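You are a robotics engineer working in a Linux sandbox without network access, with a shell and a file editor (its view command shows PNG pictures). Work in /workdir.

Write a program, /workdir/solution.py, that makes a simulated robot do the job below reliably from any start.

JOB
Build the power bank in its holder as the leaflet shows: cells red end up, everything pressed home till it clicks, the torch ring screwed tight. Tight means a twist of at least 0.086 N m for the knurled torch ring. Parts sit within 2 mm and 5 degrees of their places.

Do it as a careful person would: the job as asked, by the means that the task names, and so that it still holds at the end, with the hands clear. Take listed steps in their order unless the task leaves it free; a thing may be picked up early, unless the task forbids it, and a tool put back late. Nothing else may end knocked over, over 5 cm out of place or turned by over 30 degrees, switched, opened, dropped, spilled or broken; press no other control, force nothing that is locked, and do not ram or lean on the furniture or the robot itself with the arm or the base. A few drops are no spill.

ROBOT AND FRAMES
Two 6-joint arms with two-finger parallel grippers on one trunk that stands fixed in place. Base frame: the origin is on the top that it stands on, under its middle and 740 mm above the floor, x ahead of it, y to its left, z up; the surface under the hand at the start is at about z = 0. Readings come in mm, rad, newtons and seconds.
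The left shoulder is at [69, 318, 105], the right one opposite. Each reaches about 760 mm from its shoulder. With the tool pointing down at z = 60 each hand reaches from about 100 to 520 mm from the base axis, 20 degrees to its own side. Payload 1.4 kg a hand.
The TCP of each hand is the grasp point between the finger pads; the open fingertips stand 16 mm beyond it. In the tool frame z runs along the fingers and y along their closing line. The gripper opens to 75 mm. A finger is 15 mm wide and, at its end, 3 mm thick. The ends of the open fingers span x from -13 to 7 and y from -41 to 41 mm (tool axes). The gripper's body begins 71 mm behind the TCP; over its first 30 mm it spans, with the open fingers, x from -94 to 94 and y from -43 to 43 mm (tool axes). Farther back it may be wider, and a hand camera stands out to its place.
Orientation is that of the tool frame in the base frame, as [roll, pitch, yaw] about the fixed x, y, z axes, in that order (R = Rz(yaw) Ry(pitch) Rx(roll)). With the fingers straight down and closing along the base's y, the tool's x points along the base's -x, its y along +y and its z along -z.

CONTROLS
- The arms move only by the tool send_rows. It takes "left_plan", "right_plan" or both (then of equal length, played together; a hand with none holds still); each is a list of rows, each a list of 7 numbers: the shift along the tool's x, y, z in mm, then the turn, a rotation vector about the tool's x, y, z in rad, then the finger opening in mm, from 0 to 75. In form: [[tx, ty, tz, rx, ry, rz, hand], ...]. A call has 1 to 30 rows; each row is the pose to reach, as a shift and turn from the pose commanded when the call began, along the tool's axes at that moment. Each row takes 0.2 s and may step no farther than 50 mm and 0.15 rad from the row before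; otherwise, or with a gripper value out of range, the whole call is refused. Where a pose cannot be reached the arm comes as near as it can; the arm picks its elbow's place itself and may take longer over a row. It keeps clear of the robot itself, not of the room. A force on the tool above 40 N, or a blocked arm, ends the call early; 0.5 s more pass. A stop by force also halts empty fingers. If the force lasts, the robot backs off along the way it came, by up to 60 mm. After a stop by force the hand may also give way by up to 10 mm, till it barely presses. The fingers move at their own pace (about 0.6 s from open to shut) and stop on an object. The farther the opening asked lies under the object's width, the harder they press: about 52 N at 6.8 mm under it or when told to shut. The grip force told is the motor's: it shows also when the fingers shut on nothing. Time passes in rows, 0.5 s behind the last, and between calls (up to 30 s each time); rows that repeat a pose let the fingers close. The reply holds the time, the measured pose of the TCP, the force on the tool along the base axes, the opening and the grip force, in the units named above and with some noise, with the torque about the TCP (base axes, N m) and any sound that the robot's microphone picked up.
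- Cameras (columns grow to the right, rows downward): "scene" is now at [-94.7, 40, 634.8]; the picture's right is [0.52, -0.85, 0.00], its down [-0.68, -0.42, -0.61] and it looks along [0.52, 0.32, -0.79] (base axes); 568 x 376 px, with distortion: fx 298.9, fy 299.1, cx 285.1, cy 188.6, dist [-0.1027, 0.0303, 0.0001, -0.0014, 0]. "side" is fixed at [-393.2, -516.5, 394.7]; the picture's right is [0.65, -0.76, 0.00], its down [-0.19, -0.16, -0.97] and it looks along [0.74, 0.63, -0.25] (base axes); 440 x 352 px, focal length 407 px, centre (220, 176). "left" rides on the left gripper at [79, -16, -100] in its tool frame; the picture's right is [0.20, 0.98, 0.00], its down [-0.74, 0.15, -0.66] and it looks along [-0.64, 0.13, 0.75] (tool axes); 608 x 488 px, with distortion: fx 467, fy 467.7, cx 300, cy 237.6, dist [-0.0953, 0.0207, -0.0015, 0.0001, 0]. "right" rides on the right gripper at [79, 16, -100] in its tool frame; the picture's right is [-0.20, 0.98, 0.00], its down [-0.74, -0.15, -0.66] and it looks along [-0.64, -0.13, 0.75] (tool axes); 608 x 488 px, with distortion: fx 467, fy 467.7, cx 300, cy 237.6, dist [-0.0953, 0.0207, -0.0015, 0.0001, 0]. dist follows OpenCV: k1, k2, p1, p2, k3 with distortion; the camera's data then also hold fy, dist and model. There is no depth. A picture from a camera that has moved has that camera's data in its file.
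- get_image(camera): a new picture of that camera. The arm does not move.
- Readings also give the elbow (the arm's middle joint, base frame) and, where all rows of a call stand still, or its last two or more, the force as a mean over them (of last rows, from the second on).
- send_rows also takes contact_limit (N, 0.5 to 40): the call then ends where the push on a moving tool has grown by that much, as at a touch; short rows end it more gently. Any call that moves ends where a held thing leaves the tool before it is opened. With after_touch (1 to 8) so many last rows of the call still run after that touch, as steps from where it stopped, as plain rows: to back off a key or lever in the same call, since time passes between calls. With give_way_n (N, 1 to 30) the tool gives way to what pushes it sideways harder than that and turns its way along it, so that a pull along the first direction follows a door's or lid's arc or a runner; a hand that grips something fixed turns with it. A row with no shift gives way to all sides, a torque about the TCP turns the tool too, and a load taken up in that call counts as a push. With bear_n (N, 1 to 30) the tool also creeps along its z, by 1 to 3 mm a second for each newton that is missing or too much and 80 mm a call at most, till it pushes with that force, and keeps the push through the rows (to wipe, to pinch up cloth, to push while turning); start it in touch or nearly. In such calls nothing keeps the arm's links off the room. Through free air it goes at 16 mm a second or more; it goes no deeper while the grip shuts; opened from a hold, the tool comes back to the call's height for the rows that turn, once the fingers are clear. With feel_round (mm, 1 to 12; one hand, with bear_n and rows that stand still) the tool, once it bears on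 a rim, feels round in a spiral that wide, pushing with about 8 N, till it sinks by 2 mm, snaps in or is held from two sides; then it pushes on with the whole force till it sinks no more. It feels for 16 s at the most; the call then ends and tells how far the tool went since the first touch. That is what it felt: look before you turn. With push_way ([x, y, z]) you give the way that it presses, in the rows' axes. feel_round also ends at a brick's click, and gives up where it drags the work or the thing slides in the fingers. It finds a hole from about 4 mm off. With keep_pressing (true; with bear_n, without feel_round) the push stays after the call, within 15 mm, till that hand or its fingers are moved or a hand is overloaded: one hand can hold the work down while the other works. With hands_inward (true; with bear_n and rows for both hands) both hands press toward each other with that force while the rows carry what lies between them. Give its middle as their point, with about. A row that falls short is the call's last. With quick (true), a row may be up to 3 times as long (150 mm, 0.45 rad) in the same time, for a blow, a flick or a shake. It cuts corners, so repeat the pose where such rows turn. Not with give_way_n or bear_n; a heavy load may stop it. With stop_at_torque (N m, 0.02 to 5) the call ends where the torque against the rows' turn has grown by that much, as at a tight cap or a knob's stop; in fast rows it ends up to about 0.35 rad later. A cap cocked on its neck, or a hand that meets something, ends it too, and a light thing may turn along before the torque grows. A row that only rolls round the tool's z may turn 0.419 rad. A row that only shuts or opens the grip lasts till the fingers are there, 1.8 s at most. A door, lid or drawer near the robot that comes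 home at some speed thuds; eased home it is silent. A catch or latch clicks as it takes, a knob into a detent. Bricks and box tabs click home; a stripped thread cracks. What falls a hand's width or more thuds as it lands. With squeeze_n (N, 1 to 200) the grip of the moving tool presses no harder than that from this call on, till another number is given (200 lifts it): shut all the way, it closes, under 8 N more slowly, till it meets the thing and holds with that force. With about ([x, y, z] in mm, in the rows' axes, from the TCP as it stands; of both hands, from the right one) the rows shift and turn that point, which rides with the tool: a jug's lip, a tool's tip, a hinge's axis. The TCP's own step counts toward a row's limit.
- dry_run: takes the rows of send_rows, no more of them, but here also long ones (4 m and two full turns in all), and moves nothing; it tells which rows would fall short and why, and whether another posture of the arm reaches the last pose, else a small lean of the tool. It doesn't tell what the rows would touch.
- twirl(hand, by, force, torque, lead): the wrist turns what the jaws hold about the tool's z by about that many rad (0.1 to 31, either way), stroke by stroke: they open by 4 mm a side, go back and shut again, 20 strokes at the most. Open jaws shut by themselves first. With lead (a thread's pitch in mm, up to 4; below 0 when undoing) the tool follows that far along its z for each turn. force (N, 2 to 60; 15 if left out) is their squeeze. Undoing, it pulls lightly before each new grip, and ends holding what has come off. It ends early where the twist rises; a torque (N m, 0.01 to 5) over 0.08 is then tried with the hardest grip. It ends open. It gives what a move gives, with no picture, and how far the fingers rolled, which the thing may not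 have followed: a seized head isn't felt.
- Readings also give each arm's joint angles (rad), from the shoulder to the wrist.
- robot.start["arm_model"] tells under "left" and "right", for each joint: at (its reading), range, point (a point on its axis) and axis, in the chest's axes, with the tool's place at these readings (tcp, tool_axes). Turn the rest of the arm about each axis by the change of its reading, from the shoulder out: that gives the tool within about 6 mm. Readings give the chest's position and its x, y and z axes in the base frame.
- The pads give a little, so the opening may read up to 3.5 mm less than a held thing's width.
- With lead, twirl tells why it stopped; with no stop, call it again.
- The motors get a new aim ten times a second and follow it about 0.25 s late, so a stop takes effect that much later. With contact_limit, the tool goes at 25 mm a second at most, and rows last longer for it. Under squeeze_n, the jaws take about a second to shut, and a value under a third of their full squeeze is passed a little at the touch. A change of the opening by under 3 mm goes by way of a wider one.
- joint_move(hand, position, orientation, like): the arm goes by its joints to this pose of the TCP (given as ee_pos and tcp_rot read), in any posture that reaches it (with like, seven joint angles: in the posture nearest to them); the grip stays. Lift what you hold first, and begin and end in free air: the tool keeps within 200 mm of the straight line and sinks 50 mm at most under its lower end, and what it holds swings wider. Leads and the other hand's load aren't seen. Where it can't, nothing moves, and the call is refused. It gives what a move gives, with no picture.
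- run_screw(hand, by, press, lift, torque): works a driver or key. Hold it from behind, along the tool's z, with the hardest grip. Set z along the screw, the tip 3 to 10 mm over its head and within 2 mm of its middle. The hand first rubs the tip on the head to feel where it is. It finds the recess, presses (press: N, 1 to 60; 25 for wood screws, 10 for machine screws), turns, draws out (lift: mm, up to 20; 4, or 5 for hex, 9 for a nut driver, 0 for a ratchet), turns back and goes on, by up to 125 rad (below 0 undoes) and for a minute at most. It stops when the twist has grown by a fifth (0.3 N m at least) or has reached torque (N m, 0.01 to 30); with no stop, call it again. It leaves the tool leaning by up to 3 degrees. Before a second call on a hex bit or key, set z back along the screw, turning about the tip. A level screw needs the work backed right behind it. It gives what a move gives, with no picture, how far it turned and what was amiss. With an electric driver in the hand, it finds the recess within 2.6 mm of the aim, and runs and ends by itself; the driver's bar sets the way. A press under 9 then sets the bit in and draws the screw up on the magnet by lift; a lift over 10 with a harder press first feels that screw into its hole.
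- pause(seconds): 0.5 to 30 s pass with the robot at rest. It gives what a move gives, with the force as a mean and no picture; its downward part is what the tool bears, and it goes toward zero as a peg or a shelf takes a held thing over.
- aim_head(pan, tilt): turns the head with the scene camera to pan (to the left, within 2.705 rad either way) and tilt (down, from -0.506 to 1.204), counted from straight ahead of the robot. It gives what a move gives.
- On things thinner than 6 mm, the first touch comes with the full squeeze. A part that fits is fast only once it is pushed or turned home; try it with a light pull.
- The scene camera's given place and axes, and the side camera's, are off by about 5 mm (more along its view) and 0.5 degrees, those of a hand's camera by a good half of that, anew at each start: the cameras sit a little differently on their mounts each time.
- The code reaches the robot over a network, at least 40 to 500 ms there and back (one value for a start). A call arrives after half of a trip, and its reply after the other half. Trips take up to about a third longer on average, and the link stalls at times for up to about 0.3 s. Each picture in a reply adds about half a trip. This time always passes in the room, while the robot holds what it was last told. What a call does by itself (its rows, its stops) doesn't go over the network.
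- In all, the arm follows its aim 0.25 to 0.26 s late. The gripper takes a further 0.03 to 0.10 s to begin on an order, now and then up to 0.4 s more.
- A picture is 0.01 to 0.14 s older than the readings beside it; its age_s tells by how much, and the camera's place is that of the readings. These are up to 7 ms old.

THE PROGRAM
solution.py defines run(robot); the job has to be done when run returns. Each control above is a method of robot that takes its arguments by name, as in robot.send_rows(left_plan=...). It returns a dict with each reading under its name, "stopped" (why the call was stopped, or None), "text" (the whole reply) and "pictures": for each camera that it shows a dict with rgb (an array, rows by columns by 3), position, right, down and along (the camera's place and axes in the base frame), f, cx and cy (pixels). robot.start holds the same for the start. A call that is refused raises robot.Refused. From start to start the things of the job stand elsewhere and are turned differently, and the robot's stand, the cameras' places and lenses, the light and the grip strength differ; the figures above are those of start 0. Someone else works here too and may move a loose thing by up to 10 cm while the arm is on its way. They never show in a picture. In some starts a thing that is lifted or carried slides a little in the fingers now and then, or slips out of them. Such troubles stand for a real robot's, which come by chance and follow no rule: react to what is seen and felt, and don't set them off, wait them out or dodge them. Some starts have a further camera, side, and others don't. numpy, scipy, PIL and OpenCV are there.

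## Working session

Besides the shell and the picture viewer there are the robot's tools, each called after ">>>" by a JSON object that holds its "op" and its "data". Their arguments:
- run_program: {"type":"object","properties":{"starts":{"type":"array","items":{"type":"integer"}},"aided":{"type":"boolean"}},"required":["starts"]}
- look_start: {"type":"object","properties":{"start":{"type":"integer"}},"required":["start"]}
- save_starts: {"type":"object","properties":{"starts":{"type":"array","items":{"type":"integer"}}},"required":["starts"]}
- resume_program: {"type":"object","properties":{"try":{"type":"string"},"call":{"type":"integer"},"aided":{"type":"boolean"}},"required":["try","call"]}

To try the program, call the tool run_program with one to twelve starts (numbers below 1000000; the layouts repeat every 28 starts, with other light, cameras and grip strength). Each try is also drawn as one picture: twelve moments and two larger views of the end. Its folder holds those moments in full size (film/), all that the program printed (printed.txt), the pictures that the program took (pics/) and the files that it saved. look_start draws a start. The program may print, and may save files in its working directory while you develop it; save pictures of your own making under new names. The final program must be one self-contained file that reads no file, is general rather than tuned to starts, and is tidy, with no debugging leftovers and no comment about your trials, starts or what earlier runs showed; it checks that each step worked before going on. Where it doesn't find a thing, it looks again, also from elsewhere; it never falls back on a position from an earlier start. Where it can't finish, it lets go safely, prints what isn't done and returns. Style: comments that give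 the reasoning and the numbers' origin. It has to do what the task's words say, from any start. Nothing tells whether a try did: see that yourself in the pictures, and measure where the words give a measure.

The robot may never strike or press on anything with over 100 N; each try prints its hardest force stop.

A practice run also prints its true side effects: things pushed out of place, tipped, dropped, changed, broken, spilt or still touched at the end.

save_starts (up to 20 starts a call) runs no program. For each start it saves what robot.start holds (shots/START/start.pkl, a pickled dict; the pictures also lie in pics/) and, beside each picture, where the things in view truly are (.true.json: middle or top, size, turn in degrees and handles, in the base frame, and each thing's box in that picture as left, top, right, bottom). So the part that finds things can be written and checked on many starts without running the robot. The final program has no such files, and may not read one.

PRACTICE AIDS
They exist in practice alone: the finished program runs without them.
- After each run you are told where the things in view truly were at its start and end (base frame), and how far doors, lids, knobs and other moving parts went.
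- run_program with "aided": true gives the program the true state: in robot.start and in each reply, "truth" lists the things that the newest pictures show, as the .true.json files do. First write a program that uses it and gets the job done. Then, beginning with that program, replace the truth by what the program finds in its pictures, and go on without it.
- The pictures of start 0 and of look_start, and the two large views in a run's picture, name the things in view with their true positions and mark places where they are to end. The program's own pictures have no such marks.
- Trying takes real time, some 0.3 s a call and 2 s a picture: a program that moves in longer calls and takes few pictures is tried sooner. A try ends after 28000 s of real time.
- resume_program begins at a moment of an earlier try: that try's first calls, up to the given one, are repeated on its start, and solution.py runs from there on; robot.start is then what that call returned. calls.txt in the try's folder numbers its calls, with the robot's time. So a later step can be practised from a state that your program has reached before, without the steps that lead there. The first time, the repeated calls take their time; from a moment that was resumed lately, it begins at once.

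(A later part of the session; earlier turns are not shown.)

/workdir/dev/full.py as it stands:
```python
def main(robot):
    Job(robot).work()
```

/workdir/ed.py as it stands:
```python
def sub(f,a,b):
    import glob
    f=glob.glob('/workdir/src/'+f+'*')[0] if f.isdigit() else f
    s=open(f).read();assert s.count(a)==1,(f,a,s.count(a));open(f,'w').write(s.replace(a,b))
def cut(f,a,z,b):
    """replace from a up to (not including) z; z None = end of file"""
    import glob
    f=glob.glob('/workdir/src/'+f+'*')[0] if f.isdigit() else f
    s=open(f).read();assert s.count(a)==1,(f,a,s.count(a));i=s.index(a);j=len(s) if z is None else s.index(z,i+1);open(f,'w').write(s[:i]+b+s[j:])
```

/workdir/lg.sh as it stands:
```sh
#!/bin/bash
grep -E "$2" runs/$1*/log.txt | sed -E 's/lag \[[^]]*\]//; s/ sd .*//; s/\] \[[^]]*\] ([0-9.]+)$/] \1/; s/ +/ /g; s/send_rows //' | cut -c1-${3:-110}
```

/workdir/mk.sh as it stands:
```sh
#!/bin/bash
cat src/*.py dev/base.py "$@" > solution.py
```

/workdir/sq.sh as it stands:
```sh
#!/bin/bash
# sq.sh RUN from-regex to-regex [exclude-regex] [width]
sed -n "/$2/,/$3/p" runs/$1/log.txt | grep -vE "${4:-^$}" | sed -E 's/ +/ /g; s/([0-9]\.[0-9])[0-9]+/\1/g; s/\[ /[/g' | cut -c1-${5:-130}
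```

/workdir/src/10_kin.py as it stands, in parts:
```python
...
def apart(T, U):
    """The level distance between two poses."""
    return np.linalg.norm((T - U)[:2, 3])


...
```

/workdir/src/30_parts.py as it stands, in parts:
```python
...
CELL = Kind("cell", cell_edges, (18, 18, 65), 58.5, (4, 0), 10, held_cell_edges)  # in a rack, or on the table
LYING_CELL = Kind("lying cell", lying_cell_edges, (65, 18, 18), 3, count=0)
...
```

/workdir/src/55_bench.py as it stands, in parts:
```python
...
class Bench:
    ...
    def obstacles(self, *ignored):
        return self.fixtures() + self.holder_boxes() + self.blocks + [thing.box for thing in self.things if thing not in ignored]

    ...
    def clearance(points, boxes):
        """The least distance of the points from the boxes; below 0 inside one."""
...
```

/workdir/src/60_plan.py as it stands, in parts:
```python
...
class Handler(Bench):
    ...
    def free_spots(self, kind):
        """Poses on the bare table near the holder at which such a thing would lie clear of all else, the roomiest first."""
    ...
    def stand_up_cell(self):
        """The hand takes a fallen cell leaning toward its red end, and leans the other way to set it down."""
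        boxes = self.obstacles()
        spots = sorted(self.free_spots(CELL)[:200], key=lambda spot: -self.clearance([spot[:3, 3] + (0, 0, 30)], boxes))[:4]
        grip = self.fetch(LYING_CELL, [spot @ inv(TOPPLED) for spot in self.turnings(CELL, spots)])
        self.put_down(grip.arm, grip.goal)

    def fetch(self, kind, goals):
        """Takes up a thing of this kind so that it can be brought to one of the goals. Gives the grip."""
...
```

```bash
cd /workdir && cat src/10_kin.py src/20_cam.py; cat t16.py show.py t18.py off.py; nproc
```

```text
import collections
import functools
import itertools

import numpy as np
import cv2
from scipy.spatial.transform import Rotation

# ----------------------------------------------------------------------------
# Poses. A pose is a 4 x 4 matrix, in mm.
# ----------------------------------------------------------------------------
DEG = np.pi / 180


def shift(x=0.0, y=0.0, z=0.0):
    T = np.eye(4)
    T[:3, 3] = x, y, z
    return T


def turn(axis, angle):
    """A turn about x, y or z (axis 0, 1, 2)."""
    i, j = (axis + 1) % 3, (axis + 2) % 3
    T = np.eye(4)
    T[i, i] = T[j, j] = np.cos(angle)
    T[j, i] = np.sin(angle)
    T[i, j] = -T[j, i]
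    return T


def from_vec(v):
    """The pose of a shift (first three numbers) and a rotation vector (last three)."""
    T = np.eye(4)
    T[:3, :3] = cv2.Rodrigues(np.array(v[3:6], float))[0]
    T[:3, 3] = v[:3]
    return T


def to_vec(T):
    return np.r_[T[:3, 3], Rotation.from_matrix(T[:3, :3]).as_rotvec()]


def inv(T):
    U = np.eye(4)
    U[:3, :3] = T[:3, :3].T
    U[:3, 3] = -T[:3, :3].T @ T[:3, 3]
    return U


def apply(T, points):
    return np.asarray(points, float) @ T[:3, :3].T + T[:3, 3]


def flat(x, y, z=0.0, yaw=0.0):
    """The pose of a thing that lies level."""
    return shift(x, y, z) @ turn(2, yaw)


def apart(T, U):
    """The level distance between two poses."""
    return np.linalg.norm((T - U)[:2, 3])


def yaw_of(T):
    return np.arctan2(T[1, 0], T[0, 0])


def tilt_of(T):
    return np.arccos(np.clip(abs(T[2, 2]), 0, 1))


def wrap(angle, period=2 * np.pi):
    return (angle + period / 2) % period - period / 2


DOWN = np.diag([-1.0, 1.0, -1.0, 1.0])  # the tool, fingers down and closing along y

# ----------------------------------------------------------------------------
# The arm. Link lengths and joint ranges are those of robot.start["arm_model"].
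# Joint angles here count from the posture with the upper arm upright, the
# forearm level and the fingers down, with the same signs for both arms.
# ----------------------------------------------------------------------------
ARM_BASE = {"left": np.array([60.0, 300.0, 105.0]), "right": np.array([60.0, -300.0, 105.0])}
JOINT_AXIS = (2, 1, 1, 1, 0, 2)
LINKS = (shift(20, 0, 0), shift(0, 0, 264), shift(245, 0, 60), shift(0, 0, -74), np.eye(4),
         shift(-44, 0, -166.3) @ DOWN)
JOINT_LOW = np.array([-2.58, -1.535, -1.535, -3.106, -1.535, -2.059])
JOINT_HIGH = np.array([2.58, 2.059, 1.483, -0.035, 1.535, 2.059])


def joint_frames(hand, q):
    """The frame behind each of the six joints, and last the tool's."""
    T = shift(*ARM_BASE[hand])
    frames = []
    for axis, angle, link in zip(JOINT_AXIS, q, LINKS):
        T = T @ turn(axis, angle)
        frames.append(T)
        T = T @ link
    return frames + [T]


def tool_at(hand, q):
    return joint_frames(hand, q)[-1]


def joints_for(hand, T):
    """The elbow-up joint angles for a tool pose, or None beyond the arm's length."""
    W = T @ inv(LINKS[5])
    p = W[:3, 3] - ARM_BASE[hand]
    q1 = np.arctan2(p[1], p[0])
    R = (turn(2, -q1) @ W)[:3, :3]
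    pitch = np.arctan2(R[0, 2], R[2, 2])
    q5 = -np.arcsin(np.clip(R[1, 2], -1, 1))
    q6 = np.arctan2(R[1, 0], R[1, 1])
    r = np.hypot(p[0], p[1]) - 20 + 74 * np.sin(pitch)
    z = p[2] + 74 * np.cos(pitch)
    upper, fore = 264.0, np.hypot(245, 60)
    c = (r * r + z * z - upper ** 2 - fore ** 2) / (2 * upper * fore)
    if abs(c) > 0.985:
        return None
    elbow = np.arccos(c)
    q2 = np.arctan2(r, z) - np.arctan2(fore * np.sin(elbow), upper + fore * c)
    q3 = elbow - np.arctan2(245, 60)
    return np.array([q1, q2, q3, pitch - q2 - q3, q5, q6])


def joint_room(hand, T):
    """How far (rad) the nearest joint is from its end at this tool pose; below 0 out of reach."""
    q = joints_for(hand, T)
    return -1.0 if q is None else min((q - JOINT_LOW).min(), (JOINT_HIGH - q).min())


def read_pose(reply, hand):
    T = shift(*reply[hand + "_ee_pos"])
    T[:3, :3] = Rotation.from_euler("xyz", reply[hand + "_tcp_rot"]).as_matrix()
    return T


def read_joints(reply, hand):
    a = reply[hand + "_joint angles"]
    s = 1 if hand == "left" else -1
    return np.array([-s * a[0], a[1], a[3] - np.pi / 2, a[4] - np.pi / 2, s * (a[5] - np.pi / 2), s * a[6]])


# ----------------------------------------------------------------------------
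# Pictures, and fitting a thing's edges to them.
# ----------------------------------------------------------------------------
EDGE_NOISE = 0.6  # px; three times an edge point's scatter, as neighbouring points err alike


class Picture:
    """A picture with its lens. pose is the camera's pose in the base frame, as well as it is known."""

    def __init__(self, data):
        self.rgb = np.ascontiguousarray(data["rgb"])
        self.height, self.width = self.rgb.shape[:2]
        self.focal = np.array([data["f"], data.get("fy", data["f"])], float)
        self.centre = np.array([data["cx"], data["cy"]], float)
        self.dist = np.array(data.get("dist", np.zeros(5)), float)
        self.pose = shift(*data["position"])
        axes = np.column_stack([data["right"], data["down"], data["along"]])
        self.pose[:3, :3] = Rotation.from_matrix(axes).as_matrix()
        self.smooth = cv2.GaussianBlur(self.rgb.astype(np.float32), (0, 0), 0.7)
        self.clear = np.ones((self.height, self.width), bool)  # False where the robot hides the room

    def project(self, P):
        """Pixels of points given in the camera's frame."""
        z = np.maximum(P[..., 2], 1.0)
        x, y = np.clip(P[..., 0] / z, -3, 3), np.clip(P[..., 1] / z, -3, 3)
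        k1, k2, p1, p2, k3 = self.dist
        r2 = x * x + y * y
        g = 1 + r2 * (k1 + r2 * (k2 + r2 * k3))
        u = x * g + 2 * p1 * x * y + p2 * (r2 + 2 * x * x)
        v = y * g + p1 * (r2 + 2 * y * y) + 2 * p2 * x * y
        return np.stack([u, v], -1) * self.focal + self.centre

    def pixels(self, points):
        """Pixels of points given in the base frame."""
        return self.project(apply(inv(self.pose), points))

    def rays(self, uv):
        K = np.array([[self.focal[0], 0, self.centre[0]], [0, self.focal[1], self.centre[1]], [0, 0, 1]])
        xy = cv2.undistortPoints(np.array(uv, float).reshape(-1, 1, 2), K, self.dist)[:, 0]
        return np.c_[xy, np.ones(len(xy))]

    def on_plane(self, uv, z):
        """Where the pixels' rays meet the level plane at height z."""
        d = self.rays(uv) @ self.pose[:3, :3].T
        return self.pose[:3, 3] + d * ((z - self.pose[2, 3]) / np.minimum(d[:, 2:], -1e-3))

    def sees(self, uv, margin=2):
        u, v = np.rint(uv[..., 0]).astype(int), np.rint(uv[..., 1]).astype(int)
        inside = (u >= margin) & (u < self.width - margin) & (v >= margin) & (v < self.height - margin)
        return inside & self.clear[np.clip(v, 0, self.height - 1), np.clip(u, 0, self.width - 1)]


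def sample(image, uv):
    """The image's values at a two-dimensional array of pixels."""
    uv = uv.astype(np.float32)
    return cv2.remap(image, uv[..., 0], uv[..., 1], cv2.INTER_LINEAR, borderMode=cv2.BORDER_REPLICATE)


# An edge is an array with a row for each point on it: the point (3), the edge's way (3), a way that leads
# from its inner side to its outer (3), and weights (3) that sum the logarithms of red, green and blue
# to a value that falls by 1 or more from the inner side to the outer. Zero weights take any contrast.
def line(a, b, out, colour, count):
    a, b = np.array(a, float), np.array(b, float)
    points = a + (np.arange(count)[:, None] + 0.5) / count * (b - a)
    return np.c_[points, np.tile(np.r_[(b - a) / np.linalg.norm(b - a), out, colour], (count, 1))]


def circle(x, y, z, radius, colour, count, middle=0.0, span=2 * np.pi):
    a = middle + span * ((np.arange(count) + 0.5) / count - 0.5)
    c, s, o = np.cos(a), np.sin(a), np.zeros(count)
    return np.c_[x + radius * c, y + radius * s, z + o, -s, c, o, c, s, o, np.tile(colour, (count, 1))]


def sides(length, width, corner):
    """A rectangle's four sides without the rounded corners: ends, outward way and a count of points."""
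    for out, half, across, count in (((1, 0), length / 2, width / 2, 12), ((-1, 0), length / 2, width / 2, 12),
                                     ((0, 1), width / 2, length / 2, 24), ((0, -1), width / 2, length / 2, 24)):
        out = np.array(out, float)
        along = np.array([-out[1], out[0]]) * (across - corner)
        yield out * half - along, out * half + along, out, count


def box_outline(eye, length, width, low, high, corner, colour):
    """The outline of a box as the eye sees it: the foot of the near sides and the top of the far ones."""
    edges = []
    for a, b, out, count in sides(length, width, corner):
        z = low if (eye[:2] - a) @ out > 0 else high
        if z is not None:
            edges.append(line((*a, z), (*b, z), (*out, 0), colour, count))
    return edges


def hidden(eye, points, low, high):
    """Which points the box from corner low to corner high hides from the eye."""
    d = points - eye
    d = np.where(abs(d) < 1e-9, 1e-9, d)
    a, b = (np.array(low) - eye) / d, (np.array(high) - eye) / d
    enter, leave = np.minimum(a, b).max(-1), np.maximum(a, b).min(-1)
    return (enter < leave) & (enter < 1) & (leave > 0)


def moved(T, shape, eye):
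    """The edges of a shape that has the pose T."""
    edges, R = shape(apply(inv(T), eye)), T[:3, :3]
    return np.c_[apply(T, edges[:, :3]), edges[:, 3:6] @ R.T, edges[:, 6:9] @ R.T, edges[:, 9:]]


def find_edges(picture, edges, T, reach):
    """Looks across each edge point, reach pixels either way. T takes the points to the camera's frame.

    Gives the points that were found, the picture's normal at each, the place along it where the
    edge lies, and the number of points in sight."""
    P = apply(T, edges[:, :3])
    uv = picture.project(P)
    way = picture.project(P + 0.2 * edges[:, 3:6] @ T[:3, :3].T) - uv
    out = picture.project(P + 0.2 * edges[:, 6:9] @ T[:3, :3].T) - uv
    normal = np.c_[-way[:, 1], way[:, 0]] / (np.linalg.norm(way, axis=1, keepdims=True) + 1e-9)
    normal *= np.where((normal * out).sum(1) < 0, -1, 1)[:, None]
    seen = picture.sees(uv, 4) & (P[:, 2] > 30)
    edges, uv, normal = edges[seen], uv[seen], normal[seen]
    if not len(edges):
        return edges[:, :3], normal, np.zeros(0), 0
    steps = np.arange(-np.ceil(reach) - 2, np.ceil(reach) + 2.1, 0.5)
    across = uv[:, None] + steps[:, None] * normal[:, None]
    rgb = sample(picture.smooth, across)
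    # The place of an edge comes from the plain values, as the lens blurs those evenly; its kind from the logarithms.
    slope = np.linalg.norm(rgb[:, 2:] - rgb[:, :-2], axis=2)
    before, here, after = slope[:, 2:-4], slope[:, 3:-3], slope[:, 4:-2]
    log = np.log(rgb + 12)
    fall = log[:, :-8] - log[:, 8:]
    score = np.where(edges[:, 9:].any(1)[:, None], (fall * edges[:, None, 9:]).sum(2), 3 * np.linalg.norm(fall, axis=2))
    at = steps[4:-4] + 0.25 * (after - before) / np.maximum(2 * here - before - after, 1e-3)
    good = (here >= before) & (here > after) & (here > 2) & (score > 0.3) & picture.sees(across[:, 4:-4])
    merit = np.where(good, np.minimum(score, 1.2) * here ** 0.25 * (1 - 0.5 * (steps[4:-4] / (reach + 1)) ** 2), 0)
    best = merit.argmax(1)
    found = good.any(1)
    place = (uv * normal).sum(1) + at[np.arange(len(at)), best]
    return edges[found, :3], normal[found], place[found], len(edges)


class Fit:
    """A thing's pose in the camera's frame, as its edges in one picture give it.

    shape(eye) lists the edges; prior is the inverse covariance of the guess, in the thing's axes.
    info is the same for what the picture alone tells, share the part of the edge points in sight that fit."""

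    def __init__(self, picture, shape, guess, prior, reaches=(8, 5, 3, 2), start=None):
        T = guess if start is None else start
        self.share, self.count, self.info, self.pull = 0.0, 0, np.zeros((6, 6)), np.zeros(6)
        for reach in reaches:
            points, normal, place, in_sight = find_edges(picture, shape(inv(T)[:3, 3]), T, reach)
            if len(points) < 6:
                self.share, self.count = 0.0, 0
                break
            for width in (reach, 0.7 * reach, 0.5 * reach, 0.5 * reach):
                P = apply(T, points)
                uv = picture.project(P)
                miss = place - (uv * normal).sum(1)
                # What a millimetre along each of the thing's axes does to the point, across its edge.
                slope = np.stack([((picture.project(P + 0.01 * T[:3, k]) - uv) * normal).sum(1) * 100
                                  for k in range(3)], 1)
                J = np.c_[slope, np.cross(points, slope)]
                weight = np.clip(1 - (miss / (width + 0.3)) ** 2, 0, 1) ** 2 / EDGE_NOISE ** 2
                self.info, self.pull = (J.T * weight) @ J, J.T @ (weight * miss)
                step = np.linalg.solve(self.info + prior, self.pull + prior @ to_vec(inv(T) @ guess))
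                self.pull = self.pull - self.info @ step
                T = T @ from_vec(step)
            fits = abs(miss) < 0.9
            self.count, self.share = int(fits.sum()), fits.sum() / in_sight
            self.points, self.normal, self.place = points[fits], normal[fits], place[fits]
        self.pose = T


def best_fit(picture, shape, guess, prior, reaches, offsets=((0, 0, 0),)):
    """The best of the fits that begin with each of these reaches, at each of these offsets from the guess."""
    return max((Fit(picture, shape, guess, prior, [reach] + [less for less in (20, 14, 8, 5, 3, 2) if less < reach], guess @ shift(*offset))
                for offset in offsets for reach in reaches), key=lambda fit: fit.count)


def around(step, count=1):
    """Level offsets on a square grid, the nearest first."""
    return sorted(itertools.product(np.arange(-count, count + 1) * step, repeat=2), key=np.linalg.norm)


def spread(*sigmas):
    """The inverse covariance for these standard deviations: three in mm, three in degrees."""
    return np.diag(1 / (np.array(sigmas) * [1, 1, 1, DEG, DEG, DEG]) ** 2)

from off import *
import sys
def setup(f):
    H,th=pickle.load(open(f,'rb'));b=bench(H,Job);b.seen=[Thing(next(k for k in KINDS if k.name==n),T) for n,T in th]
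    if b.arms[1].outward(H)[1]>540: del b.arms[1]
    b.busy=b.arms[0];b.survey=lambda *a:0;b.take_stock();return b
def G(th,g): return f"{g.cost:.0f}{g.arm.hand[0]}"+(f"/p{np.arctan2(g.hold[0,2],-g.hold[2,2])/DEG:.0f}" if g.cost>2 else '')
if __name__=='__main__':
 for f in sys.argv[1:]:
    b=setup(f);o=[];t=time.time()
    for step in STEPS:
        pl=b.places(step);goals=[b.holder@p@shift(z=step.entries[0]-step.seat) for p in pl]
        op=[(th,b.grips(th,goals)) for th in b.known(step.kind)];op.sort(key=lambda p:p[1][0].cost if p[1] else 50)
        if op:
            th,g=op[0]
            if g: o.append(f"{step.kind.name[:3]}:{G(th,g[0])}")
            else:
                sp=b.free_spots(th.kind);sp=list(itertools.islice((s for s in sp[:150] if any(g.cost<6 for g in b.grips(Thing(th.kind,s),goals,ignored=th))),5 if th.kind.round else 20));g=b.grips(th,b.turnings(th.kind,sp),True)
                o.append(f"{step.kind.name[:3].upper()}({th.pose[0,3]:.0f},{th.pose[1,3]:.0f};{yaw_of(th.pose)/DEG:.0f}) spots {len(sp)} "+(G(th,g[0]) if g else f'NONE rake {b.rake(th)}'))
            b.seen.remove(th)
        else: o.append('MISSING '+step.kind.name)
        b.built.append(Thing(step.kind,pl[0]))
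    print(f[-22:-4],vec(b.holder)[:2].round(),round(time.time()-t),' '.join(o))
from off import *
import sys
run=sys.argv[1];V=getlog(run)[1];size=int(sys.argv[3]) if len(sys.argv)>3 else 500
s=sys.argv[2]
if s.startswith('#'):
    a,b=(list(map(int,s[1:].split('-')))*2)[:2];sel=[i for i,v in enumerate(V) if a<=v['n']<=b]
else: sel=eval(s)
crop=len(sys.argv)>4 and 'c' in sys.argv[4];plain=len(sys.argv)>4 and 'p' in sys.argv[4]
ims=[];lab=[];seen=set()
for i in sel:
    v=V[i]
    if plain and v['n'] in seen: continue
    seen.add(v['n']);p=topic(v);lab.append(f"{i%len(V)} {v['tag']} #{v['n']}")
    K={k.name:k for k in KINDS}
    if 'fit' in v and not plain:
        if v['tag']=='fix':
            b=Bench.__new__(Bench);b.built=[Thing(K[n],T) for n,T in v['built']];sh=b.work_edges
        else: sh=holder_edges if v['tag']=='holder' else K[v['tag']].edges
        ims.append(draw(p,sh,v['fit'],None,size=size,crop=crop))
    else: ims.append(cv2.resize(p.rgb[::-1,::-1,::-1],None,fx=size/608,fy=size/608))
mont(ims,'v/a.png',min(int(sys.argv[5]) if len(sys.argv)>5 else 3,len(ims)),1,lab)
from off import *
import sys
ims=[];lab=[];K={k.name:k for k in KINDS}
P=pics(sys.argv[1],sys.argv[2]);print([p.v['n'] for p in P])
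for i in eval(sys.argv[3]):
    p=P[i];v=p.v;k=K[v['tag']]
    uv=p.project(apply(v['fit'],[(0,0,k.size[2]-8)]))[0].astype(int);h=int(467*(k.size[0]/2+15)/np.linalg.norm(v['fit'][:3,3]))
    im=np.pad(p.rgb,((h,h),(h,h),(0,0)))[uv[1]:uv[1]+2*h,uv[0]:uv[0]+2*h,::-1]
    sc=320/(2*h);im=cv2.resize(im,(320,320),interpolation=cv2.INTER_CUBIC);im=np.uint8(255*(im/255)**0.7)
    for u in p.project(apply(v['fit'],k.edges(inv(v['fit'])[:3,3])[:,:3])): cv2.circle(im,tuple(np.rint(((u-uv+h+.5)*sc-.5)*16).astype(int).tolist()),16,(255,0,255),-1,cv2.LINE_AA,4)
    ims.append(im[::-1,::-1].copy());lab.append(f"#{v['n']} w{v['width']}")
mont(ims,'v/a.png',4,1,lab)
import glob
for _f in sorted(glob.glob('/workdir/src/*.py'))+['/workdir/dev/base.py']: exec(compile(open(_f).read(),_f,'exec'))
from mont import *
from scipy.optimize import least_squares
log=print
def getlog(run): return pickle.load(open(glob.glob(f'/workdir/runs/{run}')[0]+'/log.pkl','rb'))
def topic(v):
    p=Picture.__new__(Picture);p.rgb=v['rgb'] if 'rgb' in v else cv2.imdecode(v['jpg'],1)[:,:,::-1].copy();p.height,p.width=p.rgb.shape[:2];p.focal,p.centre,p.dist,p.pose=v['focal'],v['centre'],v['dist'],v['pose']
    p.smooth=cv2.GaussianBlur(p.rgb.astype(np.float32),(0,0),0.7);p.clear=(np.unpackbits(v['clear']).reshape(p.height,p.width) if 'rgb' in v else cv2.imdecode(v['clear'],0))>0;p.v=v;return p
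def pics(run,tag=None): return [topic(v) for v in getlog(run)[1] if tag is None or v['tag'].startswith(tag)]
def draw(p,shape,T,fit=None,sc=2,size=None,crop=True):
    uv=p.project(apply(T,shape(inv(T)[:3,3])[:,:3]))
    lo=np.clip(uv.min(0)-15,0,[p.width-10,p.height-10]);hi=np.clip(uv.max(0)+15,lo+10,[p.width,p.height])
    if not crop: lo=np.zeros(2);hi=np.array([p.width,p.height])
    if size: sc=size/(hi-lo).max()
    im=p.rgb[:,:,::-1].copy();im[~p.clear]=im[~p.clear]*0.7+[40,0,0]
    im=cv2.resize(im,None,fx=sc,fy=sc,interpolation=cv2.INTER_CUBIC)
    for u in uv: cv2.circle(im,tuple(np.rint(((u+.5)*sc-.5)*16).astype(int).tolist()),16,(255,0,255),-1,cv2.LINE_AA,4)
    if fit is not None and fit.count:
        for u in p.project(apply(T,fit.points)): cv2.circle(im,tuple(np.rint(((u+.5)*sc-.5)*16).astype(int).tolist()),16,(0,255,255),-1,cv2.LINE_AA,4)
    lo=lo*sc;hi=hi*sc
    return im[int(lo[1]):int(hi[1]),int(lo[0]):int(hi[0])][::-1,::-1].copy()
_s=open('/workdir/shapes_dev.py').read();exec(_s[_s.index('def shapefit'):])

class Mock:
    """kinematic stand-in for checking the code's flow"""
    Refused=ValueError
    def __init__(s,n=0):
        s.start=pickle.load(open(f'/workdir/shots/{n}/start.pkl','rb'));s.r={k:v for k,v in s.start.items() if k not in('pictures','arm_model','text')};s.n=0;s.rows=0
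    def put(s,h,T,like=None):
        q=least_squares(lambda q:to_vec(inv(T)@tool_at(h,q))*[1,1,1,200,200,200],read_joints(s.r,h)).x;g=1 if h=='left' else -1
        if (q<JOINT_LOW).any() or (q>JOINT_HIGH).any(): print('LIMIT',q/DEG)
        s.r[h+'_ee_pos']=T[:3,3];s.r[h+'_tcp_rot']=Rotation.from_matrix(T[:3,:3]).as_euler('xyz');s.r[h+'_joint angles']=[-g*q[0],q[1],0,q[2]+np.pi/2,q[3]+np.pi/2,g*q[4]+np.pi/2,g*q[5]]
    def joint_move(s,hand,position,orientation,like):
        s.put(hand,read_pose({'a_ee_pos':position,'a_tcp_rot':orientation},'a'));return dict(s.r,stopped=None)
    def send_rows(s,**k):
        h='left' if 'left_plan' in k else 'right';T=P=read_pose(s.r,h)
        for r in k[h+'_plan']:
            U=T@from_vec(r);v=to_vec(inv(P)@U);P=U;s.rows+=1
            if np.linalg.norm(v[:3])>50 or np.linalg.norm(v[3:])>.15: print('REFUSED',v)
            s.put(h,U)
        return dict(s.r,stopped=None)
    def get_image(s,camera): return {'pictures':s.start['pictures']}
    def aim_head(s,**k): return {}
    def dry_run(s,**k): return {}
def bench(H,cls=None):
    b=(cls or Bench)(Rec(Mock()))
    for arm in b.arms: arm.learn_aim(15);b.lenses[arm]=arm.look()
    b.calibration=Calibration([a.model for a in b.arms],H);b.arms.sort(key=lambda a:a.outward(H)[1]);return b
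2
```

```bash
cd /workdir && python3 - <<'E'
from ed import *
cut('60','        boxes = self.obstacles()\n        spots = sorted(self.free_spots(CELL)','        grip = self.fetch(LYING_CELL','''        boxes, spots = self.obstacles(), []
        for spot in self.free_spots(CELL):
            if len(spots) < 6 and all(apart(spot, other) > 70 for other in spots) and self.clearance([spot[:3, 3] + (0, 0, 30)], boxes) > 30:
                spots.append(spot)
''')
cut('10','def joint_room','def read_pose','')
E
cat t23.py; grep -n joint_room src/* ; ./mk.sh dev/full.py; python3 t23.py 2>&1 | tail -20
```

```text
from off import *
for r in ('025_start0','025_start3','026_start3','026_start0'):
  for p in pics(r,'sleeve'):
    v=p.v
    if v['width']>60: continue
    held=v['mount']@v['fit'];J=twists(shift(z=-12)@held);pr=J.T@spread(3,.3,2,1.5,2,.5)@J
    f=best_fit(p,held_sleeve_edges,v['fit'],pr,(4,14,30),[(0,0,-z) for z in range(0,45,10)])
    print(r,v['n'],round(f.share,2),f.count,vec(inv(v['fit'])@f.pose),np.sqrt(np.diag(np.linalg.inv(f.info+pr)))[:3])
for r,a,b in(('026_start0',86,140),('025_start3',257,400)):
  seen=set()
  for v in getlog(r)[1]:
    if (a<v['n']<b or v['tag']=='survey' and 255<v['n']<330) and v['n'] not in seen:
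        seen.add(v['n']);s=list(sightings(topic(v),[LYING_CELL]))
        if s: print(v['n'],[(vec(t.pose).round().tolist(),round(float(t.merit),2)) for t in s])
026_start0 91 0.81 84 [  6.51   2.71 -23.78   2.39  -5.98  -0.83] [0.12 0.04 0.15]
026_start0 95 0.93 93 [  1.14   0.06 -23.28  -0.21  -0.83  -1.36] [0.14 0.04 0.15]
026_start0 97 0.93 93 [  0.85  -0.04 -23.21  -0.31  -0.57  -1.34] [0.14 0.04 0.15]
026_start0 99 0.96 95 [  0.62  -0.11 -23.19  -0.39  -0.32  -1.32] [0.15 0.04 0.15]
88 [([238.0, 243.0, 0.0, 1.0, -0.0, 156.0], 0.86)]
258 [([240.0, 242.0, 0.0, 0.0, -0.0, 156.0], 0.94)]
262 [([242.0, 242.0, 0.0, -0.0, 0.0, 155.0], 0.82)]
269 [([240.0, 240.0, 0.0, 0.0, -0.0, 156.0], 0.86)]
273 [([239.0, 242.0, 0.0, 2.0, -0.0, 156.0], 0.98)]
276 [([240.0, 243.0, 0.0, 1.0, -0.0, 156.0], 0.69)]
298 [([234.0, 241.0, -0.0, -0.0, 0.0, 156.0], 0.67)]
301 [([234.0, 240.0, -0.0, 1.0, -0.0, 156.0], 0.78)]
313 [([238.0, 240.0, -0.0, 1.0, -0.0, 156.0], 0.97)]
319 [([240.0, 241.0, 0.0, 2.0, -0.0, 155.0], 0.94)]
325 [([241.0, 244.0, 0.0, 1.0, -0.0, 156.0], 0.84)]
322 [([421.0, 196.0, 0.0, 0.0, -0.0, 111.0], 0.86)]
325 [([417.0, 198.0, 0.0, 0.0, -0.0, 111.0], 0.81)]
344 [([420.0, 195.0, -0.0, -0.0, 0.0, 110.0], 0.87)]
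356 [([420.0, 194.0, -0.0, -0.0, 0.0, 110.0], 0.87)]
359 [([419.0, 195.0, 0.0, 0.0, -0.0, 111.0], 0.81)]
```

>>> {"op": "run_program", "data": {"starts": [29,33,3], "aided": true}}

```text
start 29: the program ran to its end; ended at 2136 s after 1009 calls; force stops 0; side effects: none; picture: runs/028_start29/film.png
truly, at the start (base frame, mm): blue contact plate middle [361.0, 130.0, 13.0], turned -88.0 degrees; red contact plate middle [435.0, 130.0, 13.0], turned -92.0 degrees; torch reflector middle [240.0, -418.0, 5.0], turned 93.0 degrees; grey cell spacer middle [158.0, 170.0, 5.0], turned -150.0 degrees; lithium cell middle [192.0, -175.0, 37.0], turned -97.0 degrees; lithium cell middle [187.0, -215.0, 37.0], turned -50.0 degrees; lithium cell middle [183.0, -255.0, 37.0], turned -3.0 degrees; lithium cell middle [178.0, -295.0, 37.0], turned 44.0 degrees; lithium cell middle [345.0, -349.0, 33.0], turned -7.0 degrees; lithium cell middle [367.0, -146.0, 33.0], turned 91.0 degrees; lithium cell middle [255.0, -217.0, 37.0], turned 59.0 degrees; lithium cell middle [261.0, -257.0, 37.0], turned 106.0 degrees; lithium cell middle [267.0, -296.0, 37.0], turned 153.0 degrees; lithium cell middle [273.0, -336.0, 37.0], turned -160.0 degrees; orange cell spacer middle [419.0, -235.0, 8.0], turned -94.0 degrees; power bank board middle [192.0, 29.0, 7.0], turned -39.0 degrees
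truly, at the end (base frame, mm): blue contact plate middle [315.0, -70.0, 12.0], turned -90.0 degrees; red contact plate middle [315.0, -70.0, 81.0], turned -90.0 degrees; torch reflector middle [240.0, -418.0, 5.0], turned 93.0 degrees; grey cell spacer middle [315.0, -70.0, 18.0], turned -90.0 degrees; lithium cell middle [325.0, -91.0, 45.0], turned -110.0 degrees; lithium cell middle [325.0, -112.0, 45.0], turned -63.0 degrees; lithium cell middle [304.0, -91.0, 45.0], turned -1.0 degrees; lithium cell middle [304.0, -112.0, 45.0], turned -164.0 degrees; lithium cell middle [304.0, -70.0, 45.0], turned 100.0 degrees; lithium cell middle [325.0, -28.0, 45.0], turned 153.0 degrees; lithium cell middle [325.0, -49.0, 45.0], turned 76.0 degrees; lithium cell middle [325.0, -70.0, 45.0], turned -177.0 degrees; lithium cell middle [304.0, -28.0, 45.0], turned -70.0 degrees; lithium cell middle [304.0, -49.0, 45.0], turned -53.0 degrees; orange cell spacer middle [315.0, -70.0, 78.0], turned -90.0 degrees; power bank board middle [315.0, -70.0, 90.0], turned -90.0 degrees
Stopped, as the sleeve could not be picked up. Not done: sleeve, cover, reflector, torch ring

start 33: the program ran to its end; ended at 1664 s after 973 calls; force stops 0; side effects: none; picture: runs/028_start33/film.png
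truly, at the start (base frame, mm): blue contact plate middle [362.0, 656.0, 13.0], turned -90.0 degrees; red contact plate middle [436.0, 653.0, 13.0], turned -94.0 degrees; torch reflector middle [406.0, 141.0, 5.0], turned 126.0 degrees; grey cell spacer middle [154.0, 707.0, 5.0], turned -63.0 degrees; lithium cell middle [265.0, 255.0, 37.0], turned -91.0 degrees; lithium cell middle [264.0, 215.0, 37.0], turned -44.0 degrees; lithium cell middle [146.0, 291.0, 33.0], turned -4.0 degrees; lithium cell middle [213.0, 233.0, 33.0], turned 70.0 degrees; lithium cell middle [123.0, 126.0, 33.0], turned 127.0 degrees; lithium cell middle [424.0, 356.0, 33.0], turned -99.0 degrees; lithium cell middle [329.0, 226.0, 37.0], turned 57.0 degrees; lithium cell middle [333.0, 186.0, 37.0], turned 104.0 degrees; lithium cell middle [337.0, 146.0, 37.0], turned 151.0 degrees; lithium cell middle [411.0, 84.0, 33.0], turned -161.0 degrees; orange cell spacer middle [413.0, 245.0, 8.0], turned -86.0 degrees; power bank board middle [519.0, 718.0, 11.0], turned 111.0 degrees
truly, at the end (base frame, mm): blue contact plate middle [314.0, 430.0, 12.0], turned -90.0 degrees; red contact plate middle [315.0, 431.0, 81.0], turned -90.0 degrees; torch reflector middle [315.0, 430.0, 103.0], turned -89.0 degrees; grey cell spacer middle [315.0, 430.0, 18.0], turned -90.0 degrees; lithium cell middle [325.0, 451.0, 45.0], turned -46.0 degrees; lithium cell middle [325.0, 409.0, 45.0], turned 76.0 degrees; lithium cell middle [304.0, 388.0, 45.0], turned 71.0 degrees; lithium cell middle [304.0, 451.0, 45.0], turned 100.0 degrees; lithium cell middle [304.0, 430.0, 45.0], turned -129.0 degrees; lithium cell middle [325.0, 472.0, 45.0], turned -25.0 degrees; lithium cell middle [325.0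, 430.0, 45.0], turned 146.0 degrees; lithium cell middle [325.0, 388.0, 45.0], turned -166.0 degrees; lithium cell middle [304.0, 472.0, 45.0], turned -89.0 degrees; lithium cell middle [304.0, 409.0, 45.0], turned -118.0 degrees; orange cell spacer middle [315.0, 430.0, 78.0], turned 90.0 degrees; power bank board middle [315.0, 430.0, 90.0], turned 90.0 degrees
Stopped, as no torch ring was found. Not done: torch ring

start 3: the program ran to its end; ended at 1566 s after 1029 calls; force stops 0; side effects: none; picture: runs/028_start3/film.png
truly, at the start (base frame, mm): blue contact plate middle [361.0, 530.0, 13.0], turned -88.0 degrees; red contact plate middle [435.0, 530.0, 13.0], turned -92.0 degrees; torch reflector middle [509.0, 237.0, 5.0], turned -67.0 degrees; grey cell spacer middle [201.0, 658.0, 5.0], turned 93.0 degrees; lithium cell middle [245.0, 256.0, 37.0], turned -106.0 degrees; lithium cell middle [234.0, 217.0, 37.0], turned -59.0 degrees; lithium cell middle [223.0, 179.0, 37.0], turned -12.0 degrees; lithium cell middle [212.0, 141.0, 37.0], turned 35.0 degrees; lithium cell middle [189.0, 0.0, 33.0], turned -125.0 degrees; lithium cell middle [227.0, 347.0, 33.0], turned 68.0 degrees; lithium cell middle [367.0, 142.0, 33.0], turned 90.0 degrees; lithium cell middle [314.0, 92.0, 37.0], turned 94.0 degrees; lithium cell middle [311.0, 52.0, 37.0], turned 141.0 degrees; lithium cell middle [308.0, 12.0, 37.0], turned -172.0 degrees; orange cell spacer middle [430.0, 196.0, 8.0], turned -75.0 degrees; power bank board middle [169.0, 434.0, 7.0], turned -98.0 degrees
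truly, at the end (base frame, mm): blue contact plate middle [315.0, 330.0, 12.0], turned -90.0 degrees; red contact plate middle [315.0, 331.0, 81.0], turned -90.0 degrees; torch reflector middle [315.0, 330.0, 103.0], turned -67.0 degrees; grey cell spacer middle [315.0, 330.0, 18.0], turned 90.0 degrees; lithium cell middle [326.0, 288.0, 45.0], turned 179.0 degrees; lithium cell middle [326.0, 330.0, 45.0], turned -133.0 degrees; lithium cell middle [326.0, 351.0, 45.0], turned -86.0 degrees; lithium cell middle [326.0, 372.0, 45.0], turned -9.0 degrees; lithium cell middle [305.0, 330.0, 45.0], turned -50.0 degrees; lithium cell middle [326.0, 309.0, 45.0], turned -96.0 degrees; lithium cell middle [305.0, 288.0, 45.0], turned 136.0 degrees; lithium cell middle [305.0, 309.0, 45.0], turned -71.0 degrees; lithium cell middle [305.0, 351.0, 45.0], turned -8.0 degrees; lithium cell middle [305.0, 372.0, 45.0], turned -37.0 degrees; orange cell spacer middle [315.0, 330.0, 78.0], turned -90.0 degrees; power bank board middle [315.0, 330.0, 90.0], turned 91.0 degrees
Stopped, as the torch ring does not go in. Not done: torch ring
```

```bash
cd /workdir; for s in 29 33 3; do echo "--- $s"; grep -E "===|TROUBLE|MISSED|make way|rake|surveyed|drag|^end|tilted" runs/028_start$s/log.txt | sed -E 's/=== //; s/ call / #/' | cut -c1-200 | tr '\n' '|' ; echo; done
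```

```text
--- 29
 surveyed [1, 1, 1, 1, 1, 1, 1, 2, 10, 0, 1, 1]|blue contact plate t 231.9 #118|grey cell spacer t 288.6 #147|cell t 339.2 #172|cell t 385.9 #197|cell t 430.8 #222|cell t 466.1 #241|cell t 498.6 #260|cell t 536.9 #282|cell t 596.9 #312|cell t 651.0 #340|cell t 702.6 #367|cell t 745.9 #392|orange cell spacer t 793.3 #416|red contact plate t 842.5 #446|board t 898.1 #475|sleeve t 947.2 #501| surveyed [1]| surveyed [1]| surveyed [1]| surveyed [1]| surveyed [1]| surveyed [1]|TROUBLE the sleeve could not be picked up [('persist', 1929), ('put_in', 1838), ('fetch', 1681)]| surveyed [0]| surveyed [1]| surveyed [0]| surveyed [0]| surveyed [1]| surveyed [1]| surveyed [1]| surveyed [1]| surveyed [1]| surveyed [1]|TROUBLE the sleeve could not be picked up [('persist', 1929), ('put_in', 1838), ('fetch', 1681)]| surveyed [0]| surveyed [1]| surveyed [0]| surveyed [1]| surveyed [0]| surveyed [0]| surveyed [1]| surveyed [1]| surveyed [1]| surveyed [1]| surveyed [1]|TROUBLE the sleeve could not be picked up [('persist', 1929), ('put_in', 1838), ('fetch', 1681)]| surveyed [0]| surveyed [0]| surveyed [1]| surveyed [1]| surveyed [1]| surveyed [1]| surveyed [1]| surveyed [1]| surveyed [1]|TROUBLE the sleeve could not be picked up [('persist', 1929), ('put_in', 1838), ('fetch', 1681)]| surveyed [0]| surveyed [1]| surveyed [0]| surveyed [0]| surveyed [1]| surveyed [1]| surveyed [1]| surveyed [1]| surveyed [1]| surveyed [1]|TROUBLE the sleeve could not be picked up [('persist', 1929), ('put_in', 1838), ('fetch', 1681)]|end 1009 calls 2267 s, cpu 180|
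--- 33
 surveyed [1, 1, 1, 1, 1, 1, 1, 2, 10, 0, 1, 1]|blue contact plate t 127.6 #80|grey cell spacer t 176.5 #109|cell t 212.2 #132|cell t 248.0 #154|cell t 282.2 #176|cell t 318.5 #198|cell t 355.6 #220|cell t 397.9 #244|cell t 445.5 #272|cell t 482.9 #296|cell t 527.5 #323|cell t 576.9 #352|orange cell spacer t 622.5 #388|  drag [1.54 0.2  0.  ] [1.54 0.2  0.  ]|  drag [1.54 0.2  0.  ] [0.1  0.12 0.  ]|  drag [-1.66 -0.19 -0.  ] [-1.66 -0.19 -0.  ]|  drag [-1.66 -0.19 -0.  ] [-0.23  0.26 -0.  ]|red contact plate t 704.4 #438|board t 746.1 #466| surveyed [1]| make way board|sleeve t 841.3 #521| MISSED|cover t 932.8 #571| MISSED|reflector t 992.9 #609|torch ring t 1037.4 #637| MISSED| MISSED| MISSED| MISSED| MISSED| MISSED| MISSED| MISSED|TROUBLE the torch ring does not go in [('persist', 1929), ('put_in', 1841), ('set_in', 1822), ('enter', 1762)]|TROUBLE the arm was stopped: stopped in row 17 (left hand): the held thing left the tool; the commanded pose is now the measured one [('persist', 1929), ('put_in', 1845), ('screw', 1912), ('follow', 8| surveyed [0]| surveyed [0]| surveyed [0]| surveyed [0]| surveyed [0]|TROUBLE no torch ring was found [('persist', 1929), ('put_in', 1838), ('fetch', 1673)]|end 973 calls 2447 s, cpu 105|
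--- 3
 surveyed [1, 1, 1, 1, 1, 1, 1, 2, 10, 0, 1, 1]|blue contact plate t 140.3 #98|grey cell spacer t 181.5 #125|cell t 232.8 #158|cell t 263.7 #178|cell t 304.2 #202|cell t 333.8 #222|cell t 366.1 #244|cell t 394.6 #265|cell t 426.2 #287|cell t 478.6 #319|cell t 518.4 #346|cell t 561.1 #372|orange cell spacer t 601.0 #398|  drag [-1.51 -0.3   0.  ] [-1.51 -0.3   0.  ]|  drag [-1.51 -0.3   0.  ] [-0.14 -1.07  0.  ]|red contact plate t 664.7 #440|board t 703.2 #468|sleeve t 760.5 #508|cover t 823.2 #547| MISSED| MISSED| MISSED|reflector t 897.2 #595|torch ring t 938.9 #624| MISSED| MISSED| MISSED| MISSED| tilted 1.323093617919577 -5.3252741724114685| MISSED| MISSED| MISSED| MISSED|TROUBLE the torch ring does not go in [('persist', 1929), ('put_in', 1841), ('set_in', 1822), ('enter', 1762)]| MISSED| tilted 1.328834254481365 -6.071526998947334| MISSED| MISSED| MISSED| MISSED| MISSED| MISSED| MISSED|TROUBLE the torch ring does not go in [('persist', 1929), ('put_in', 1841), ('set_in', 1822), ('enter', 1762)]| MISSED| MISSED| tilted 1.281915231640505 -5.523477330408284| MISSED| MISSED| MISSED| MISSED| MISSED| MISSED|TROUBLE the torch ring does not go in [('persist', 1929), ('put_in', 1841), ('set_in', 1822), ('enter', 1762)]| MISSED| MISSED| MISSED| MISSED| MISSED| MISSED| MISSED| MISSED|TROUBLE the torch ring does not go in [('persist', 1929), ('put_in', 1841), ('set_in', 1822), ('enter', 1762)]| MISSED| MISSED| MISSED| MISSED| MISSED| MISSED| MISSED| MISSED|TROUBLE the torch ring does not go in [('persist', 1929), ('put_in', 1841), ('set_in', 1822), ('enter', 1762)]|end 1029 calls 2715 s, cpu 97|
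```

View /workdir/runs/028_start29/film.png

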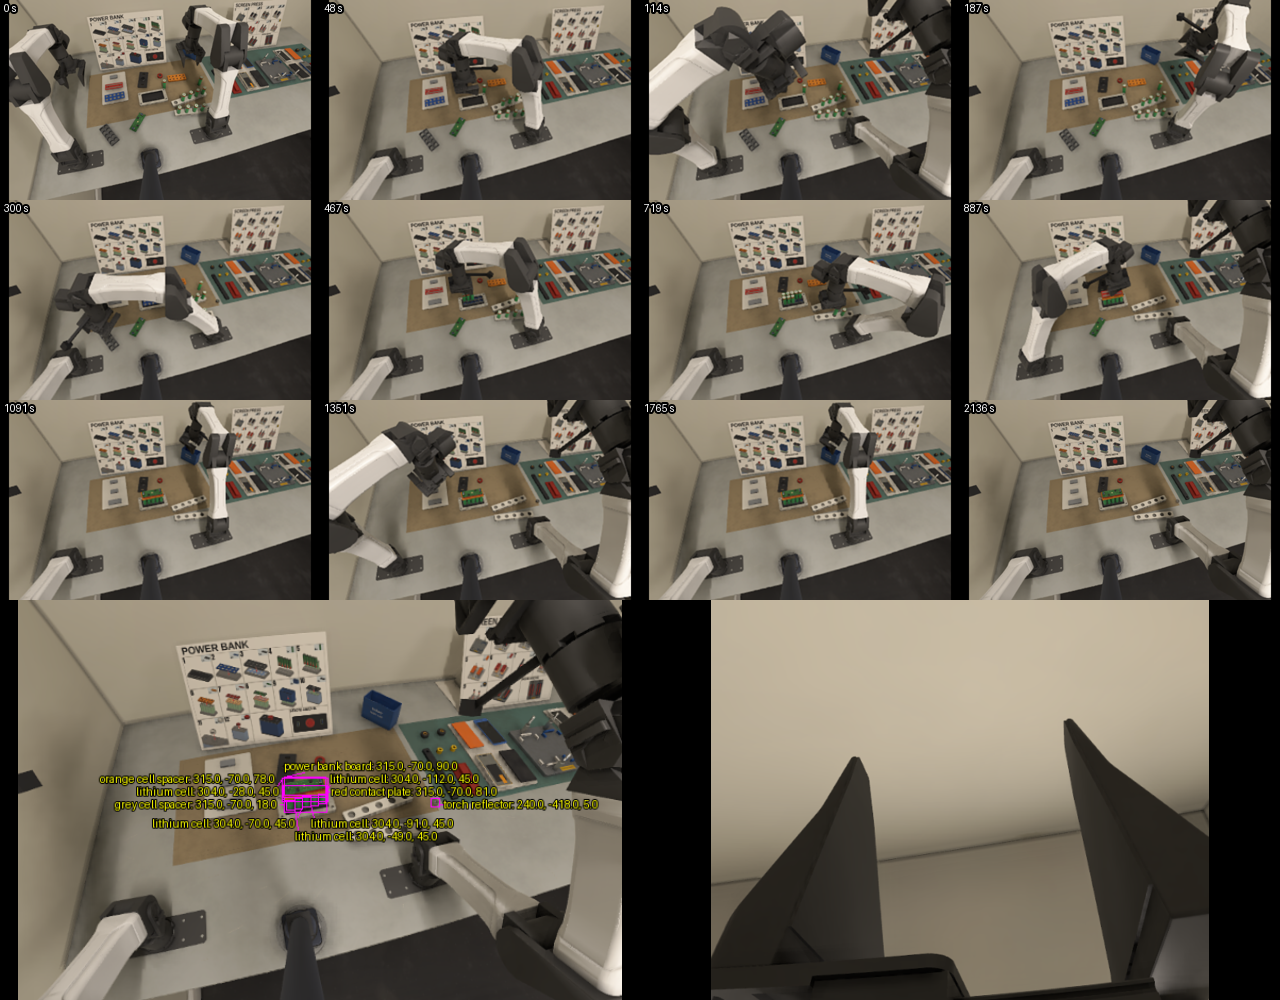

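```bash
cd /workdir && ./sq.sh 028_start29 "=== sleeve" "TROUBLE" | head -12; python3 show.py 028_start29 "#501-525" 420 p 3; ./sq.sh 028_start3 "=== cover" "TROUBLE" "^ *#|fix" | head -90
```

```text
=== sleeve t 947.2 call 501
 inspect False [615.8 -371.9 1.6 -0.6 1.0 38.2] moved [0. 0. 0.] things 5
 surveyed [1]
 inspect False [613.5 -372.0 -0.2 -0.3 1.0 38.1] moved [0. 0. 0.] things 6
 surveyed [1]
 inspect False [613.2 -371.1 1.8 -1.5 -0.3 38.1] moved [0. 0. 0.] things 6
 surveyed [1]
 inspect False [613.2 -372.6 -0.6 -0.1 1.2 37.9] moved [0. 0. 0.] things 6
 surveyed [1]
 inspect False [612.7 -371.8 -0.5 -0.2 1.0 38.2] moved [0. 0. 0.] things 6
 surveyed [1]
 inspect False [614.5 -371.8 -1.3 -0.3 1.2 38.1] moved [0. 0. 0.] things 6
=== cover t 823.2 call 547
 inspect True [501.2 380.2 -1.1 0.9 -0.0 135.6] moved [-3.0 -2.4 -3.1] things 5
 grip 3.1 left [0. 0. 6.7 0. -10. 0. ] 69.0 q [8.5 42.9 -21.8 -21.9 -8.9 -55.0]
 close 0.9 112 [0.8 -0.7 -1.5 -0.1 -0.0 -0.2]
 lined 1 [0.6 -0.6 -0.1 ]
 at [0.7 -0.0 -0.6 -0.4 -0.0 -0.0]
 held 0.9 98 [-0.9 -0.1 -0.5 -0.4 -0.0 -0.0] 51.9
 held 0.9 104 [-0.2 -0.0 0.1 -0.1 0.0 0.0] 51.9
 held 0.9 103 [0.3 0.0 -0.2 0.0 -0.0 -0.0] 51.9
 lined 1 [0.4 0.1 0.0]
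 entered [-0.4 -0.1 -0.1 0.3 0.2 -0.0] False
 MISSED
 held 0.9 103 [-0.1 -0.0 0.0 0.0 0.0 -0.0] 51.9
 lined 2 [0.0 0.1 -0.0]
 entered [-0.7 -0.0 0.1 -0.0 0.0 -0.0] False
 MISSED
 held 0.9 98 [-0.3 -0.1 0.2 -0.1 0.2 0.1] 51.9
 lined 1 [0.2 0.1 -0.0]
 entered [0.8 -0.2 0.4 -0.4 0.3 -0.0] False
 MISSED
 held 0.9 102 [0.2 0.0 -0.2 0.1 -0.2 -0.0] 51.9
 lined 3 [-0.1 0.0 -0.2 ]
 entered [-1.1 -1.1 -2.8 0.3 -0.0 0.1] False
 pushed 16 [-1.3 -0.6 0.8 0.2 -0. 0.0] True
 measure cover 0.8 [-0.6 -0.2 0.3 -0.5 0.3 0.0] []
=== reflector t 897.2 call 595
 inspect True [532.0 241.7 -0.5 -0.1 0.1 -0. ] moved [5.1 -0.4 2.1] things 4
 grip 1.6 left [0. 0. 5.2 0. -10. 0. ] 36.0 q [-7.1 50.5 -34.5 -20.8 -0.2 4.3]
 close 1.0 64 [-0.3 -0.8 -0.9 0.2 0.3 -0. ]
 table -10 2.0 0.6
 lined 1 [1.0 0.3 0.2]
 lined 0 [0.2 0.1 0.1]
 at [-0.0 -0.0 -0.5 0.5 0.5 0.1 ]
 held 0.8 33 [1.2 -0.0 -0. -0.0 0.0 -0. ] 17.9
 held 0.8 32 [-0.0 -0.0 -0. -0. 0.0 -0. ] 17.9
 held 0.9 36 [0.0 -0.0 -0. -0. 0.0 -0. ] 17.9
 lined 2 [-0.0 0.0 -0.1]
 entered [0.3 -0.6 -2.8 0.0 1.1 0.0] False
 measure reflector 0.7 [1.1 -0.2 -0.9 -0.0 0.8 0. ] [([315.0, 329.0, 103.0], -67.0, 0)]
=== torch ring t 938.9 call 624
 inspect True [409.4 305.1 -2.2 -0.6 -0.0 0.1 ] moved [0.4 -1.9 -0.4] things 3
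 grip 3.8 left [0. 0. 2.7 0. 10. 0. ] 48.0 q [10.1 32.9 0.0 -21.5 -9.7 46.7]
 close 0.8 64 [-1.8 0.6 1.8 0.6 0.1 0.0]
 lined 0 [-0.0 -0.0 -0.1]
 at [-0.1 -0.0 0.0 -0.0 0.1 -0.2 ]
 held 0.9 54 [1.9 -0.0 -0.3 -0.1 0.7 0.0] 31.5
 held 0.9 57 [-0.2 -0.1 0.8 -0.1 -0.3 0.0] 31.5
 held 0.9 56 [-0. 0.0 0.1 0.1 -0.1 -0.0] 31.5
 lined 4 [0.5 0.3 0.0]
 entered [-0.7 0.4 2.1 0.7 0.0 -0.0] False
 MISSED
 held 0.9 56 [-0.0 0.0 0.2 0.3 -0.0 -0.0] 31.5
 lined 3 [0.1 0.3 0.0]
 entered [-0.6 0.4 2.2 0.8 -0.0 -0.0] False
 MISSED
 held 0.9 55 [-0.0 0.0 -0.0 -0.0 0.2 0.0] 31.5
 lined 3 [-0.1 -0.4 -0.0]
 entered [0.8 -0.1 2.0 -0.1 0.5 0.2 ] False
 MISSED
 held 0.8 51 [0.0 0.0 -0.0 0.0 -0.1 -0. ] 31.5
 lined 3 [-0.4 -0.3 -0.1]
 entered [-1.2 -0.2 -0.6 0.1 -0.4 0.1] False
 MISSED
 held 0.9 53 [-0.1 -0.0 -0. -0.2 1.0 0.0] 31.5
 tilted 1.3 -5.3
 held 0.9 54 [-0.0 -0.0 0.1 0.1 0.0 -0.0] 31.5
 lined 1 [-0.4 0.1 -0.0]
 entered [-0.8 1.1 2.0 0.0 0.2 0.0] False
 MISSED
 held 0.9 55 [0.0 0.0 -0.1 0.0 -0.0 -0. ] 31.5
 lined 1 [-0.4 0.1 -0.0]
 entered [-0.8 -0.8 1.8 0.0 0.5 0.0] False
 MISSED
 held 0.9 53 [0.2 -0.0 -0.4 -0.5 -0.0 0.0] 31.5
 lined 2 [0.1 0.4 -0.1]
 entered [1.3 0.2 1.6 -0.3 0.2 0.2] False
 MISSED
 held 0.8 51 [-0.1 0.0 0.4 0.3 -0.0 -0.0] 31.5
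 lined 3 [-0.4 -0.0 0.5]
 entered [-2.5 -0.1 1.4 -0.0 -0.1 -0.5] False
 MISSED
TROUBLE the torch ring does not go in [('persist', 1929), ('put_in', 1841), ('set_in', 1822), ('enter', 1762)]
```

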